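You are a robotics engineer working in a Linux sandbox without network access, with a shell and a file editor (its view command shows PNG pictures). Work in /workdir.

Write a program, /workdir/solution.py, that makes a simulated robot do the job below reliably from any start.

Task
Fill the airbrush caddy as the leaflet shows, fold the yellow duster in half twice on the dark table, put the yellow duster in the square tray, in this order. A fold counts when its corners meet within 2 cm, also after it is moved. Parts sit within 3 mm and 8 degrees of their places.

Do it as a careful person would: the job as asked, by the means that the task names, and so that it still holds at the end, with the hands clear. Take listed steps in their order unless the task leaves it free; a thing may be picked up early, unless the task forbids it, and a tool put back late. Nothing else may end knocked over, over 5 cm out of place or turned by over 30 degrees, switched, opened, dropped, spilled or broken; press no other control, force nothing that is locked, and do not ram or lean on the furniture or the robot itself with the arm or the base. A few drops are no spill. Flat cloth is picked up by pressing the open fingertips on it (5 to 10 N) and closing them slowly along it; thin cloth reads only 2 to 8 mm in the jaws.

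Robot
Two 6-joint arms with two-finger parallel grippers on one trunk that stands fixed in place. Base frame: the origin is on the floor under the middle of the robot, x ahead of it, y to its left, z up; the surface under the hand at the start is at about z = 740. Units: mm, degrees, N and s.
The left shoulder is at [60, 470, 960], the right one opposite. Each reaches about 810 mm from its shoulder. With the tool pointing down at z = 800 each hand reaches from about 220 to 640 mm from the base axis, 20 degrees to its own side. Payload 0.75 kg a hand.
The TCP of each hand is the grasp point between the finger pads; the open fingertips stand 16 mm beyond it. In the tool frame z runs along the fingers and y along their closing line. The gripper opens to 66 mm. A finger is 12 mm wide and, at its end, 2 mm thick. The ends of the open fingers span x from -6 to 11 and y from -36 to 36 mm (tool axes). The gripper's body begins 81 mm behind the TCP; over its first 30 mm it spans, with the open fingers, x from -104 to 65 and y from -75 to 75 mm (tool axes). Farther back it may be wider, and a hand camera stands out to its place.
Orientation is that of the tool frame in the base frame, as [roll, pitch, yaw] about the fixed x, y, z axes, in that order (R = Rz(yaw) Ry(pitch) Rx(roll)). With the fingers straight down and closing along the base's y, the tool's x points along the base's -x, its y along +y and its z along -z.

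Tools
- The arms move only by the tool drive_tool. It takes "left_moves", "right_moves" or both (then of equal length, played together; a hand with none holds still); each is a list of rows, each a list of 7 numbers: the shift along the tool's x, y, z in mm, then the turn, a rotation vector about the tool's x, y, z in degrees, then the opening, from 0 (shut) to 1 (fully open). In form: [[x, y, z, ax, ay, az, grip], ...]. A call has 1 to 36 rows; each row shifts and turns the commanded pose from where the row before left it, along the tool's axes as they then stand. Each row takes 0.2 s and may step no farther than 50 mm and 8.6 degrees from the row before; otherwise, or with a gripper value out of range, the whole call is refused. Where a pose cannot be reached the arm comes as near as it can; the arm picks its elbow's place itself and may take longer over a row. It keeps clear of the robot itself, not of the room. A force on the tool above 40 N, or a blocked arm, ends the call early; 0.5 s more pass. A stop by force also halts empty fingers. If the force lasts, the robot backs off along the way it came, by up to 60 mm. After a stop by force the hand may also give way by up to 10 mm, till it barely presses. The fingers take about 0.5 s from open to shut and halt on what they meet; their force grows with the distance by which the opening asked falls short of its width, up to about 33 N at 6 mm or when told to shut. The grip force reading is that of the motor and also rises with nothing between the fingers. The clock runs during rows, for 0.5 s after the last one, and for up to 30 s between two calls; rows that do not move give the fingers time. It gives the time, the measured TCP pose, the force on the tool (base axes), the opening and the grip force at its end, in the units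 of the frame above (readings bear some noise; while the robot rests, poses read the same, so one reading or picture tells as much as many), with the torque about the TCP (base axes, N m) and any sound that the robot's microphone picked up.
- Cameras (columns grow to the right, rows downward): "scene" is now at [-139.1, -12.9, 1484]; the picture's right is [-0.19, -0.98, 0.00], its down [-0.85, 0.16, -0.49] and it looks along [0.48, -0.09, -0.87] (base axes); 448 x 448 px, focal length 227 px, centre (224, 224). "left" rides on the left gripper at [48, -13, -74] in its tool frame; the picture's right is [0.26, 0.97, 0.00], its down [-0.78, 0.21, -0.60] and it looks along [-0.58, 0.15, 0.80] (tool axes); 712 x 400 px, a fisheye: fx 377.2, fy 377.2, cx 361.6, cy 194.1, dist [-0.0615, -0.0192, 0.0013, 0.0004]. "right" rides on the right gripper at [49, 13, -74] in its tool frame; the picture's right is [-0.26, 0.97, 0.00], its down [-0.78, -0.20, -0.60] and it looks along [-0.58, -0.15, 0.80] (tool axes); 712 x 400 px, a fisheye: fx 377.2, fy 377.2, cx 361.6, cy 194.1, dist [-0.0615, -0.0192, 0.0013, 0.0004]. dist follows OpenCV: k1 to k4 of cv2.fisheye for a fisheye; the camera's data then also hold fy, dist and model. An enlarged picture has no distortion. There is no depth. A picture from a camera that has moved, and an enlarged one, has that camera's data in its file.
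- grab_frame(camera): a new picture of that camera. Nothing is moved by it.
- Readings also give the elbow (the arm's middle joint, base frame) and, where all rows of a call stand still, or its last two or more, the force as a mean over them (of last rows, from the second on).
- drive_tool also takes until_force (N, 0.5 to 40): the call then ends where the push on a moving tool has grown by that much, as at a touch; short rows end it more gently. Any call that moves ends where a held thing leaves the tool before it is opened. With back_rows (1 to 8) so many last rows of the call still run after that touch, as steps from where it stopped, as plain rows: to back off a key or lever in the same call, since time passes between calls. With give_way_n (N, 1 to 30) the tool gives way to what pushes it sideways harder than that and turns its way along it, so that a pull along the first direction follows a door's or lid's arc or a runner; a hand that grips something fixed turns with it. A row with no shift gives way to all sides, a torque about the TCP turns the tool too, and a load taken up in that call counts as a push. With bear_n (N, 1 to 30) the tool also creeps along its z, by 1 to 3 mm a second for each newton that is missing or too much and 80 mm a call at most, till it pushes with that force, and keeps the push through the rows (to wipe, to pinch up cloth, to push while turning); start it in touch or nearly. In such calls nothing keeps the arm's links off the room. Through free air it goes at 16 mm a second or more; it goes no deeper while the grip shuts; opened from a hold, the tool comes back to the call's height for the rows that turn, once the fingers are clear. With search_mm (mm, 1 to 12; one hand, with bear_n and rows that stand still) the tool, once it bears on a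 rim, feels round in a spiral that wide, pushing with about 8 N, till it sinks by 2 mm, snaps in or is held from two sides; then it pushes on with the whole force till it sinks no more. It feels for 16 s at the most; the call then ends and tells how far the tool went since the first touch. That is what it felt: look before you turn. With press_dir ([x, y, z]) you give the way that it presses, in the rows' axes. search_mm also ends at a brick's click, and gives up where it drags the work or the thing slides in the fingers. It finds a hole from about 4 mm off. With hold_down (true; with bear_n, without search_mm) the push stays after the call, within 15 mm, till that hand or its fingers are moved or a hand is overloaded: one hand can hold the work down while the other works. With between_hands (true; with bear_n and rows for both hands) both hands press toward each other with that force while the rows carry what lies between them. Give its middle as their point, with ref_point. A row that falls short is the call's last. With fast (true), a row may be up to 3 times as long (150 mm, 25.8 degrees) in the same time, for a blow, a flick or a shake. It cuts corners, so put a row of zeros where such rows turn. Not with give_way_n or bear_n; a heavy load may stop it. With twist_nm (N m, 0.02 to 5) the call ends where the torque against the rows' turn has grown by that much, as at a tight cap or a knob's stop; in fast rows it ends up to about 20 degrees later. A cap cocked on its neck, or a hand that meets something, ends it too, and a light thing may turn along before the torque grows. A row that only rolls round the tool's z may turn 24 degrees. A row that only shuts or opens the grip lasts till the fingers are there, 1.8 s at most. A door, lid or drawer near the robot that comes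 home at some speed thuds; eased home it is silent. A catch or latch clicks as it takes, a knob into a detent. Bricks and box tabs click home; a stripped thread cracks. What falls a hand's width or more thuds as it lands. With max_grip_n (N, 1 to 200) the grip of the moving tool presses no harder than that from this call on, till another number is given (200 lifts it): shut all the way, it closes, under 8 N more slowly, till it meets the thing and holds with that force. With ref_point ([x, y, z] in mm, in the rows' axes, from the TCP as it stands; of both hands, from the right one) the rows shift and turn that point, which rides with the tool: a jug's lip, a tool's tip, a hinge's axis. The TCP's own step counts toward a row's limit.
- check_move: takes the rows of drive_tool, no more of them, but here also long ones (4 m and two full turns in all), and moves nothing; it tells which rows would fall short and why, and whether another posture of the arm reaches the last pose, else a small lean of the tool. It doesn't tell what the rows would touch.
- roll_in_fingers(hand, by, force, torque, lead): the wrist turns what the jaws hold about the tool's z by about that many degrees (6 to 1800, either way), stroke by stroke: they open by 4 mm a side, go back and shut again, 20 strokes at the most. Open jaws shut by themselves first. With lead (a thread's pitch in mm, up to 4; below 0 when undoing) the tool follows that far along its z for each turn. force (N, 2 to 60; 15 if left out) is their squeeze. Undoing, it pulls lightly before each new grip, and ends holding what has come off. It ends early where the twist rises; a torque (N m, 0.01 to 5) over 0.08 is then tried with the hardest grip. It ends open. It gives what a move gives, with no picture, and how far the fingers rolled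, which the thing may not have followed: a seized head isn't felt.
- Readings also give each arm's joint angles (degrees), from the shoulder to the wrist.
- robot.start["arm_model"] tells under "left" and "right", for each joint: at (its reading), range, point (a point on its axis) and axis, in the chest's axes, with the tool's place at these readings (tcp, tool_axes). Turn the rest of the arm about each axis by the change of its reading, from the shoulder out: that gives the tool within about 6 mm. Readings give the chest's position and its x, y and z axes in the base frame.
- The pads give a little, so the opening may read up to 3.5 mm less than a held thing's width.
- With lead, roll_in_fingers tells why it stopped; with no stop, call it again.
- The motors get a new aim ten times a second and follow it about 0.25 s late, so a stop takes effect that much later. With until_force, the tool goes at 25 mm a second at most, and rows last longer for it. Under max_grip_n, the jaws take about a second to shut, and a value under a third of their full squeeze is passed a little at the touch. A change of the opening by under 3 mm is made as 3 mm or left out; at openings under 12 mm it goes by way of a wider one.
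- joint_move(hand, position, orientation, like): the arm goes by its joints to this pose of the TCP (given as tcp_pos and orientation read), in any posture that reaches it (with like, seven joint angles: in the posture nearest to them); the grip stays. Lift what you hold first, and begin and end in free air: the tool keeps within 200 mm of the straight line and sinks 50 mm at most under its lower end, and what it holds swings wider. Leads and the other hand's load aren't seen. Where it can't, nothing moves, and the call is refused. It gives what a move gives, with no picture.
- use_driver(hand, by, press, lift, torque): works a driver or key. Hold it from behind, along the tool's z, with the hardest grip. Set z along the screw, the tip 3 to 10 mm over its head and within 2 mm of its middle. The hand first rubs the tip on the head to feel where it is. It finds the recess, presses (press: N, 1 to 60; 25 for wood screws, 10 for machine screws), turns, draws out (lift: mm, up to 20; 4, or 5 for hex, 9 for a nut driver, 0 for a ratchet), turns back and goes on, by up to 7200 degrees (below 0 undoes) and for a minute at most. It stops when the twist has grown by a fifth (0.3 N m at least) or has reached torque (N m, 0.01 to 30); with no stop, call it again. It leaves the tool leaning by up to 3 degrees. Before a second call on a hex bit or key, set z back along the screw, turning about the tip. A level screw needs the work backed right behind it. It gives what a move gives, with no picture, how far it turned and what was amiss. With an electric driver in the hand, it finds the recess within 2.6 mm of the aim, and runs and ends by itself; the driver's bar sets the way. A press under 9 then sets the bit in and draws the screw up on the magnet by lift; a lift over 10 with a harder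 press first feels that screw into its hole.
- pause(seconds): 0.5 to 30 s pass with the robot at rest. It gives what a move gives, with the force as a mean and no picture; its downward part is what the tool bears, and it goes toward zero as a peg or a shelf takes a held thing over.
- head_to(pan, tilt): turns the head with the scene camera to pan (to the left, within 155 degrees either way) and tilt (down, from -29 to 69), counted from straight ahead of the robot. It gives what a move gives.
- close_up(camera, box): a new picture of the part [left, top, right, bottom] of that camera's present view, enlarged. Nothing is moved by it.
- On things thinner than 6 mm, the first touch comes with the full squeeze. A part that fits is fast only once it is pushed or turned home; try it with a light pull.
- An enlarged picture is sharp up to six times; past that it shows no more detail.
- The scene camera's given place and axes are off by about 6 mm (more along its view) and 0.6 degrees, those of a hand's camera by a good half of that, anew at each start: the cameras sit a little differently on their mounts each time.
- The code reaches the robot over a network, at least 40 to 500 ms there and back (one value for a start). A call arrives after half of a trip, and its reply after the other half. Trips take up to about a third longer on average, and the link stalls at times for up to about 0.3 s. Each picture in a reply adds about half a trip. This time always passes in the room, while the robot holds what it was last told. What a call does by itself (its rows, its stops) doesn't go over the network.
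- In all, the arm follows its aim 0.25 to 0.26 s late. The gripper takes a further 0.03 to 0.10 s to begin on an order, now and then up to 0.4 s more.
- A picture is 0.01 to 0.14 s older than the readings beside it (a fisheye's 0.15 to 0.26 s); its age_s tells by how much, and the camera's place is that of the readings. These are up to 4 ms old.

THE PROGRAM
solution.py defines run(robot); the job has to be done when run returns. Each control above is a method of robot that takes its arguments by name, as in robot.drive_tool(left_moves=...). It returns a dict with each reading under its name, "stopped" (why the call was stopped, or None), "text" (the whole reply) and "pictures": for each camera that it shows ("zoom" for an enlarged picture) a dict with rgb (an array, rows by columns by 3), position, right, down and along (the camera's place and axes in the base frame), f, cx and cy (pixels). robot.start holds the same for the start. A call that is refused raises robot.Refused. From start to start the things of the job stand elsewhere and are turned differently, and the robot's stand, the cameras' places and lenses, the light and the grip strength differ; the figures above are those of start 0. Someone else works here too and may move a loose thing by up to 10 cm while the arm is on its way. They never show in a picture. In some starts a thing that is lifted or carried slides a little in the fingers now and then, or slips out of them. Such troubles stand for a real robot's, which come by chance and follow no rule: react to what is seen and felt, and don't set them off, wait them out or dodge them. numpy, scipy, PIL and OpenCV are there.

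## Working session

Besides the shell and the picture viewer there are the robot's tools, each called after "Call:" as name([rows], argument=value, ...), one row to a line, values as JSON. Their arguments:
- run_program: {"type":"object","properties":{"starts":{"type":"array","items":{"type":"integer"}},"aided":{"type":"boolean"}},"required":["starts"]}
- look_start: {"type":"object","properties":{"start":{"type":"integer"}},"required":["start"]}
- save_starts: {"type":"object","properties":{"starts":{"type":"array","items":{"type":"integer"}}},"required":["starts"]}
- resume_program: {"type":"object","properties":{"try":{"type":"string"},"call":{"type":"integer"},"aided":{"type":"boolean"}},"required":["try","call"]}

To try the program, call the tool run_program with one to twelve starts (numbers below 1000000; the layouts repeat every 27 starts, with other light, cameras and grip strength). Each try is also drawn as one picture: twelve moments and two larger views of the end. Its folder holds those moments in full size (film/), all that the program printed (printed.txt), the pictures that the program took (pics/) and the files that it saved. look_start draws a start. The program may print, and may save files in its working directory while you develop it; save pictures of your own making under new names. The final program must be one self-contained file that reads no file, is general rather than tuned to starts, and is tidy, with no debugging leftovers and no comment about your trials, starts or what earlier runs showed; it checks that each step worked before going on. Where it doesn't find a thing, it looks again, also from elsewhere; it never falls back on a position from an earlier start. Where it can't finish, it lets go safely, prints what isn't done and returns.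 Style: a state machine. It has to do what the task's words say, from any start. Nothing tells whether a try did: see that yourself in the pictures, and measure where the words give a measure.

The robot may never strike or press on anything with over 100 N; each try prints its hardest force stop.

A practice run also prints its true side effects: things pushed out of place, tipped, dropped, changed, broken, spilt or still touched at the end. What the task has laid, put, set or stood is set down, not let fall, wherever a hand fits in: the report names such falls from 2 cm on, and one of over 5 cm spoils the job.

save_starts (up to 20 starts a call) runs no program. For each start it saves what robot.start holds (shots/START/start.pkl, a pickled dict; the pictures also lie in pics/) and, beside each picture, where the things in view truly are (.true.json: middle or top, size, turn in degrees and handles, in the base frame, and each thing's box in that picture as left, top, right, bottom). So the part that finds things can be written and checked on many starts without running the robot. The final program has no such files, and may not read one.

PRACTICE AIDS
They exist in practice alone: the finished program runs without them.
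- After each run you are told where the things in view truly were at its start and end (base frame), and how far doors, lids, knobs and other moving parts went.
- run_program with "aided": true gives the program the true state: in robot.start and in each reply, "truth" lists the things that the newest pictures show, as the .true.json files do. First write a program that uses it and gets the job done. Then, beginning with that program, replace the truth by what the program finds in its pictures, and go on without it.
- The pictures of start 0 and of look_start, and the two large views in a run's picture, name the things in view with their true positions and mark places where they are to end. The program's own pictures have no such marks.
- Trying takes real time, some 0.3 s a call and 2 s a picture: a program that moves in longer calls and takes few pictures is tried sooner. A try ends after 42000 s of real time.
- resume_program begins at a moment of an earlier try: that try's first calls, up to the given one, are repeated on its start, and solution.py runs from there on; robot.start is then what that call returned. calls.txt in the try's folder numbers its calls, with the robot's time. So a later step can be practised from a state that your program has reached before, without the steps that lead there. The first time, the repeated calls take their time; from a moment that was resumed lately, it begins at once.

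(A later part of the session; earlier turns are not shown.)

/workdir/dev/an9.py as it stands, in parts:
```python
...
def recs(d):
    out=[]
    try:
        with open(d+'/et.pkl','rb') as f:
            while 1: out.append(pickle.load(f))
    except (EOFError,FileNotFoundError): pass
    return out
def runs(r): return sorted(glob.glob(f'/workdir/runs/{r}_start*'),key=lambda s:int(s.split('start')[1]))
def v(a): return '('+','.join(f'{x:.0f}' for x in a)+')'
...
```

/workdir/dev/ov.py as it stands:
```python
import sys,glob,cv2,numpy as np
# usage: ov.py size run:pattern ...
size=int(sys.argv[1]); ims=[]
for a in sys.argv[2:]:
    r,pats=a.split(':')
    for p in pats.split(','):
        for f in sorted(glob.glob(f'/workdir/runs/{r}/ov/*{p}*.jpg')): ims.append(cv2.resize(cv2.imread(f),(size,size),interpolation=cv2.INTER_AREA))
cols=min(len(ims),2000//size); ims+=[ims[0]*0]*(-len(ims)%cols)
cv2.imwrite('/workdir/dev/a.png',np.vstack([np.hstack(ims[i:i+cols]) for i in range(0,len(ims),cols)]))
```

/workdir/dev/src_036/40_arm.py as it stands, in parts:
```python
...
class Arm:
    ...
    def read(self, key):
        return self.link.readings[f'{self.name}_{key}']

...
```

View /workdir/dev/a.png

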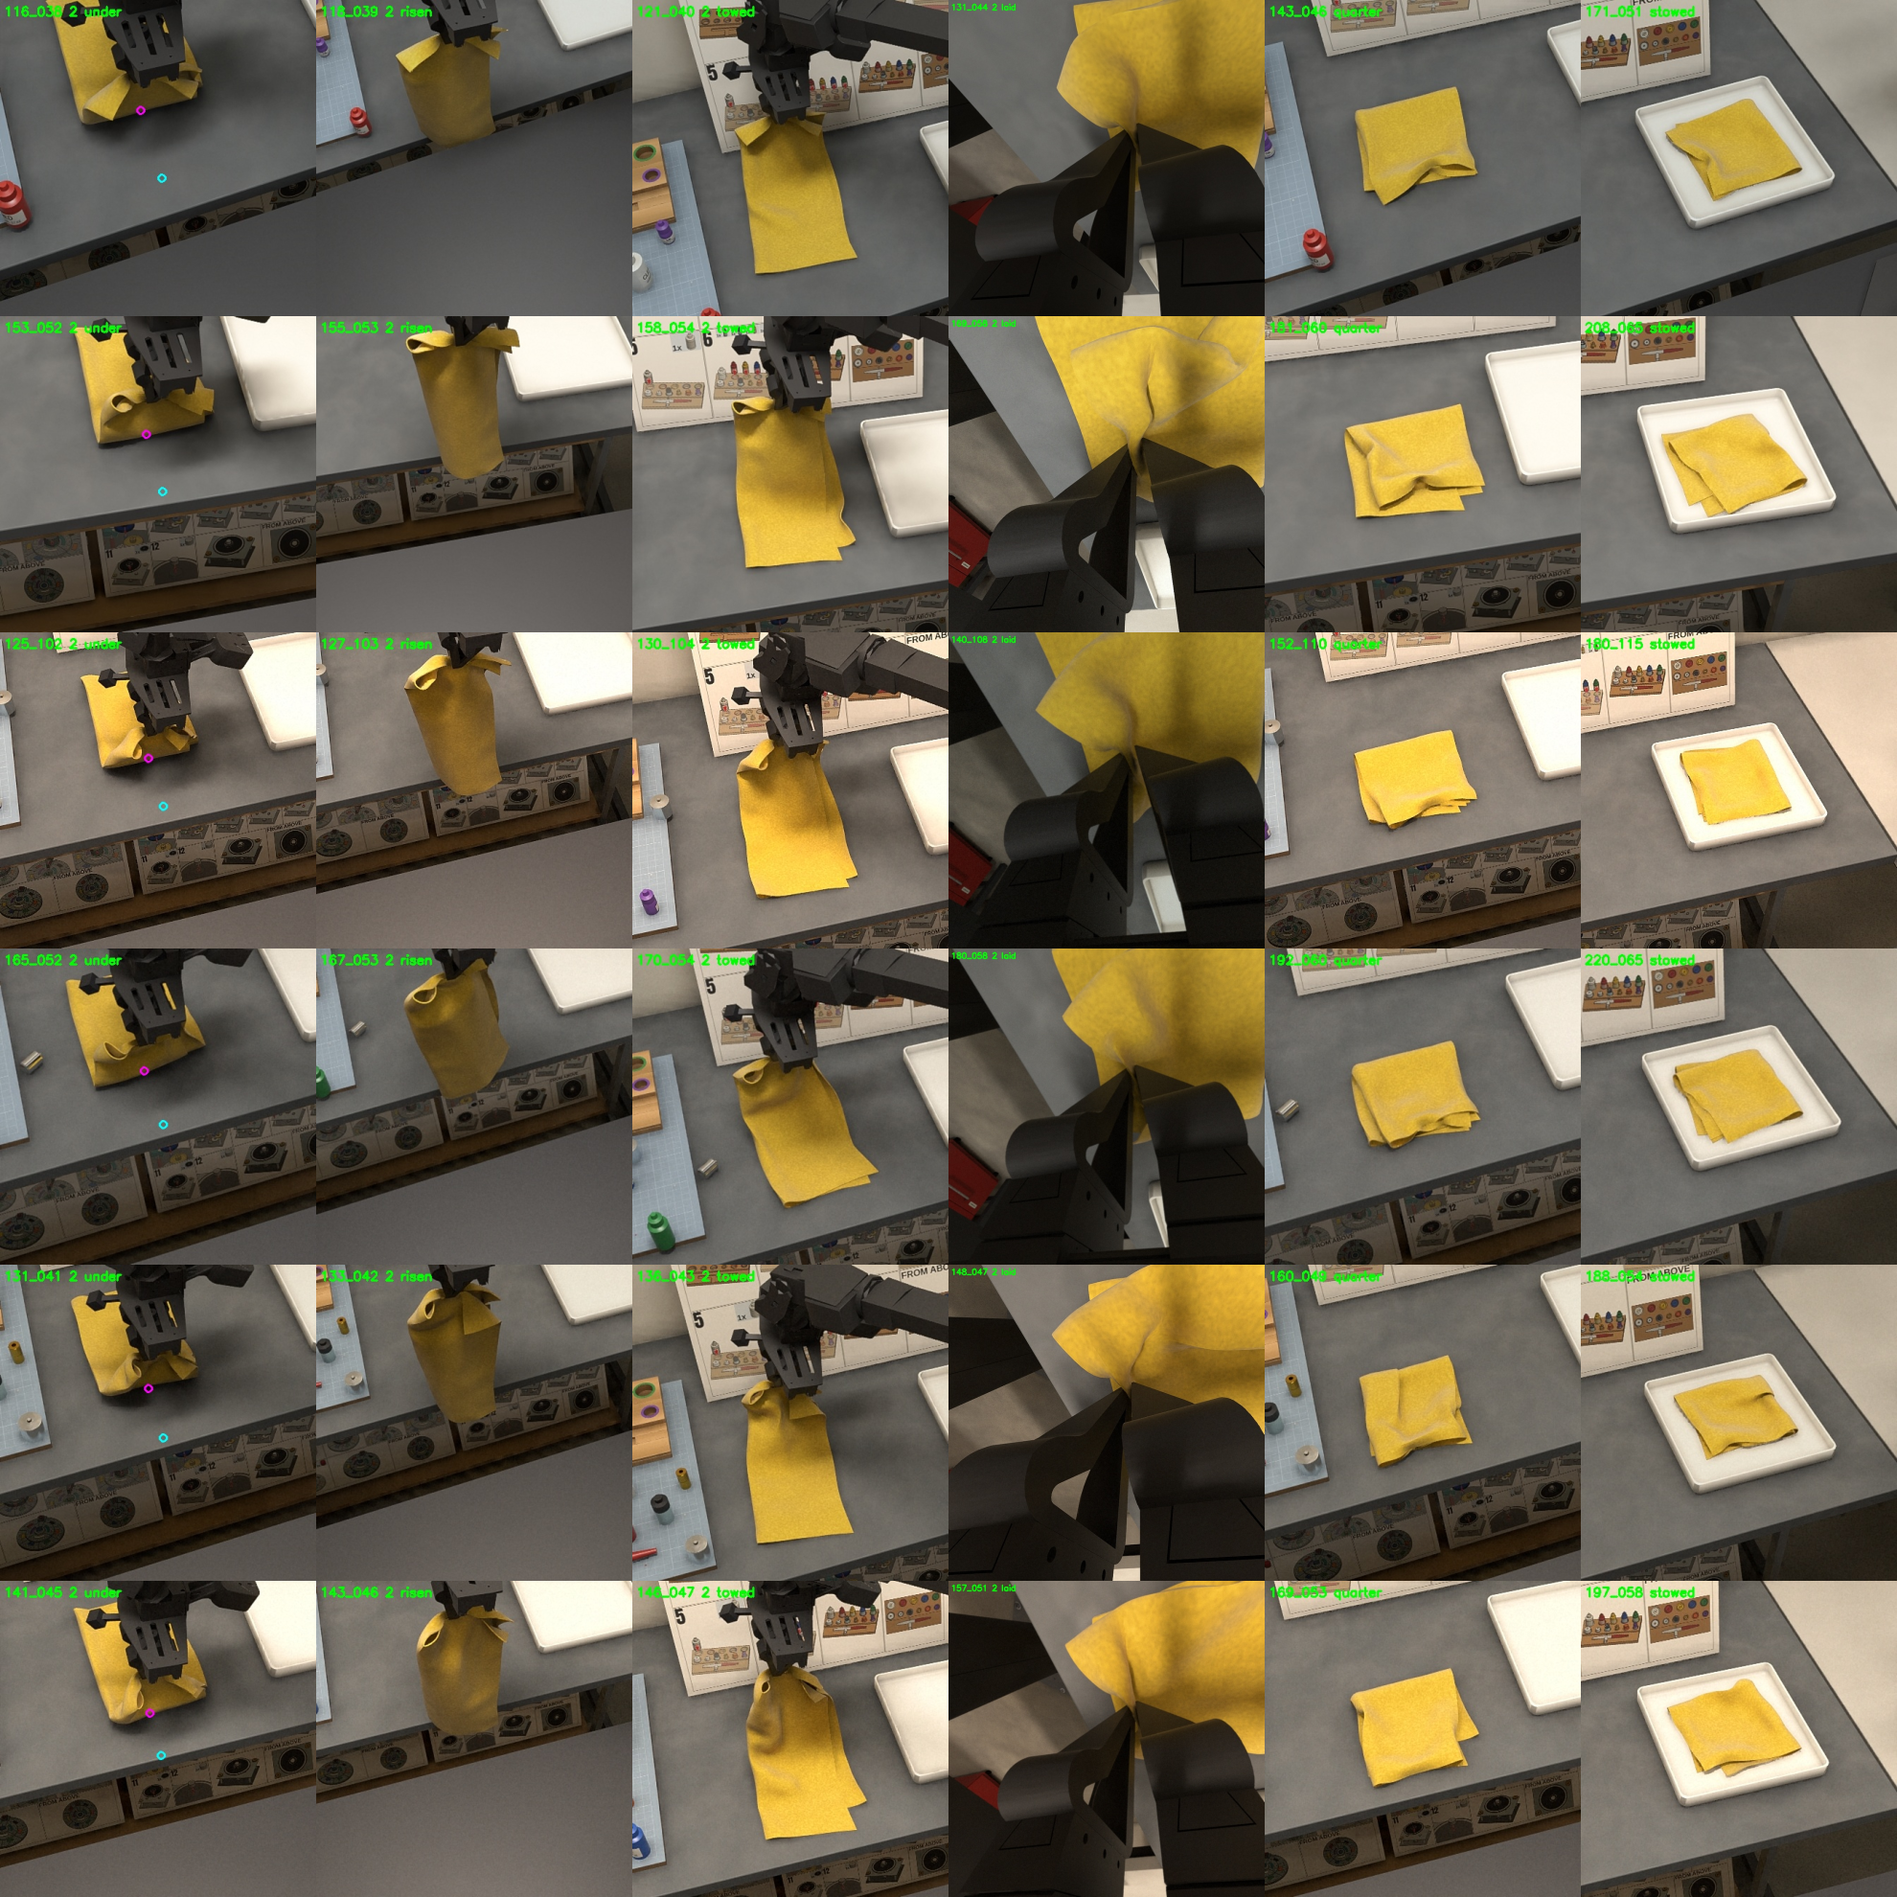

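```bash
cd /workdir/dev; cat > an17.py <<'EOF'
from an9 import *
num=lambda l:[float(x) for x in re.findall(r'-?\d+\.?\d*(?:e-?\d+)?',l.split('] ',1)[1])]
for pat in sys.argv[1].split(','):
  for d in runs(pat):
    R=recs(d); L=open(d+'/notes.txt').read().split('\n'); g=lambda t:next((r for r in R if r['tag']==t),None)
    i0=next((i for i,l in enumerate(L) if 'STATE fold_again' in l),None); b,t,w=g('2 before'),g('2 taken'),g('2 towed') or g('2 half down')
    if i0 is None or w is None: continue
    one=lambda k:num(next(l for l in L[i0:] if k in l))
    p,c,ti=one(' press '),one(' closed '),one(' tilts '); n=b['c'][2]-b['c'][1]; f=w['c'][3]-w['c'][0]; e=b['extra']['edges'][0]
    T=b['T'][1]
    print(d[-4:],'slip',round((f[0]+n[0]-9)/2),round((f[1]-n[1]-2*n[0])/-2.4),'o',R[0]['P']['opening'][2],'tilt',ti[:2],'j5',ti[6],'press',p,'closed',c,'e',round(e[0]-b['c'][1,0]),'tip',v(b['tips'][1]-e),'held',v(t['c'][1]-t['tips'][1]),v(t['c'][2]-t['tips'][1]))
EOF
python an17.py 034,035,036 | sed 's/, /,/g'
```

```text
4230 slip 13 -8 o 44 tilt [2.6,11.4] j5 48.0 press [0.26,0.37,-0.88,1.3,0.4,15.0] closed [-6.87,1.0,-0.63,-1.2,0.0,12.1,3.8,27.3] e -4 tip (17,0,8) held (-38,-45,8) (-29,-60,17)
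4071 slip 6 4 o 44 tilt [2.6,11.4] j5 41.0 press [-1.64,-1.48,-0.91,-0.6,0.2,16.2] closed [-15.65,1.08,-0.13,-9.6,-5.8,22.6,7.2,8.9] e 0 tip (17,1,9) held (-32,-46,7) (-23,-56,20)
4557 slip 1 1 o 44 tilt [2.6,11.4] j5 42.0 press [-1.17,-2.71,-2.46,1.0,0.0,13.9] closed [-4.06,-0.05,-1.75,-1.3,0.7,17.2,3.4,33.1] e -5 tip (18,-0,10) held (-38,-42,4) (-23,-58,20)
4574 slip 9 12 o 44 tilt [2.6,11.4] j5 48.0 press [0.37,-0.58,-1.35,2.0,2.5,14.8] closed [-12.02,1.0,-0.78,-5.9,-3.0,18.8,7.6,21.4] e -4 tip (18,1,9) held (-29,-50,-0) (-26,-61,-0)
4616 slip 6 8 o 44 tilt [2.6,11.4] j5 47.0 press [-0.58,-0.3,-0.38,0.4,0.4,16.3] closed [-5.3,4.28,0.28,-0.7,0.0,10.4,3.6,27.9] e 1 tip (16,0,9) held (-36,-33,-1) (-31,-50,16)
4622 slip 3 6 o 44 tilt [2.6,11.4] j5 48.0 press [-0.18,1.72,-0.36,0.9,2.2,14.5] closed [-2.28,4.11,0.1,0.7,1.8,10.5,4.2,24.3] e -8 tip (17,0,10) held (-32,-52,6) (-28,-51,13)
4651 slip 1 2 o 44 tilt [2.6,11.4] j5 42.0 press [-0.54,-0.48,-1.51,2.7,0.6,17.0] closed [-4.89,2.05,-1.15,1.1,2.5,8.8,3.6,24.7] e -4 tip (18,1,10) held (-46,-32,-12) (-30,-54,18)
4679 slip 5 9 o 44 tilt [2.6,11.4] j5 56.0 press [0.19,0.57,-0.88,-1.6,-3.1,14.6] closed [-3.46,4.37,-0.3,1.7,5.0,11.4,3.2,32.3] e -7 tip (18,1,9) held (-29,-51,4) (-24,-59,5)
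4710 slip -1 -1 o 38 tilt [3.01,10.99] j5 40.0 press [0.42,0.5,-0.86,-0.7,-2.0,13.1] closed [-2.27,3.06,-0.41,-0.9,-0.3,16.8,3.2,29.4] e -5 tip (15,0,10) held (-32,-41,7) (-10,-65,16)
4741 slip 2 4 o 38 tilt [3.01,10.99] j5 42.0 press [-0.19,0.18,-1.75,3.5,2.4,15.1] closed [-2.05,1.14,-1.07,1.5,2.2,6.8,2.8,23.7] e -3 tip (14,-1,10) held (2,-40,20) (-5,-57,29)
4762 slip -8 -8 o 38 tilt [3.01,10.99] j5 47.0 press [0.03,-0.02,-1.21,-0.6,-1.7,16.0] closed [-3.27,2.67,-0.38,3.1,4.3,7.8,3.2,18.7] e -4 tip (14,1,9) held (-15,-36,18) (-2,-51,33)
4798 slip 6 2 o 38 tilt [3.01,10.99] j5 46.0 press [-0.23,-0.94,-1.1,0.1,1.5,13.0] closed [-2.33,1.9,-0.75,0.7,0.6,8.4,3.7,18.9] e -3 tip (14,2,8) held (-39,-33,-3) (-28,-51,8)
4831 slip 14 13 o 38 tilt [3.01,10.99] j5 44.0 press [-1.5,-0.8,-1.84,1.1,1.0,13.4] closed [-26.36,0.46,-1.71,-16.4,-9.8,25.6,10.2,19.3] e -5 tip (14,-0,10) held (-41,-49,-4) (-43,-44,6)
4851 slip 6 2 o 38 tilt [3.01,10.99] j5 48.0 press [0.0,-0.34,-0.98,2.2,3.6,13.6] closed [-3.41,1.61,-0.21,1.1,3.8,10.1,2.9,18.1] e -9 tip (14,0,9) held (-44,-39,-11) (-27,-58,14)
```

```bash
cd /workdir/dev; ls ../runs/031_start4312/ov ../runs/031_start4247/ov ../runs/031_start4357/ov| grep -i paused; python ov.py 390 031_start4247:paused,2_under 031_start4312:paused
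```

```text
162_057_c_2_paused_43.jpg
164_058_c_2_paused_30.jpg
180_062_c_2_paused_31.jpg
182_063_c_2_paused_18.jpg
200_067_c_2_paused_31.jpg
202_068_c_2_paused_18.jpg
155_051_c_2_paused_43.jpg
157_052_c_2_paused_30.jpg
254_172_c_2_paused_31.jpg
256_173_c_2_paused_18.jpg
279_178_c_2_paused_43.jpg
281_179_c_2_paused_30.jpg
```

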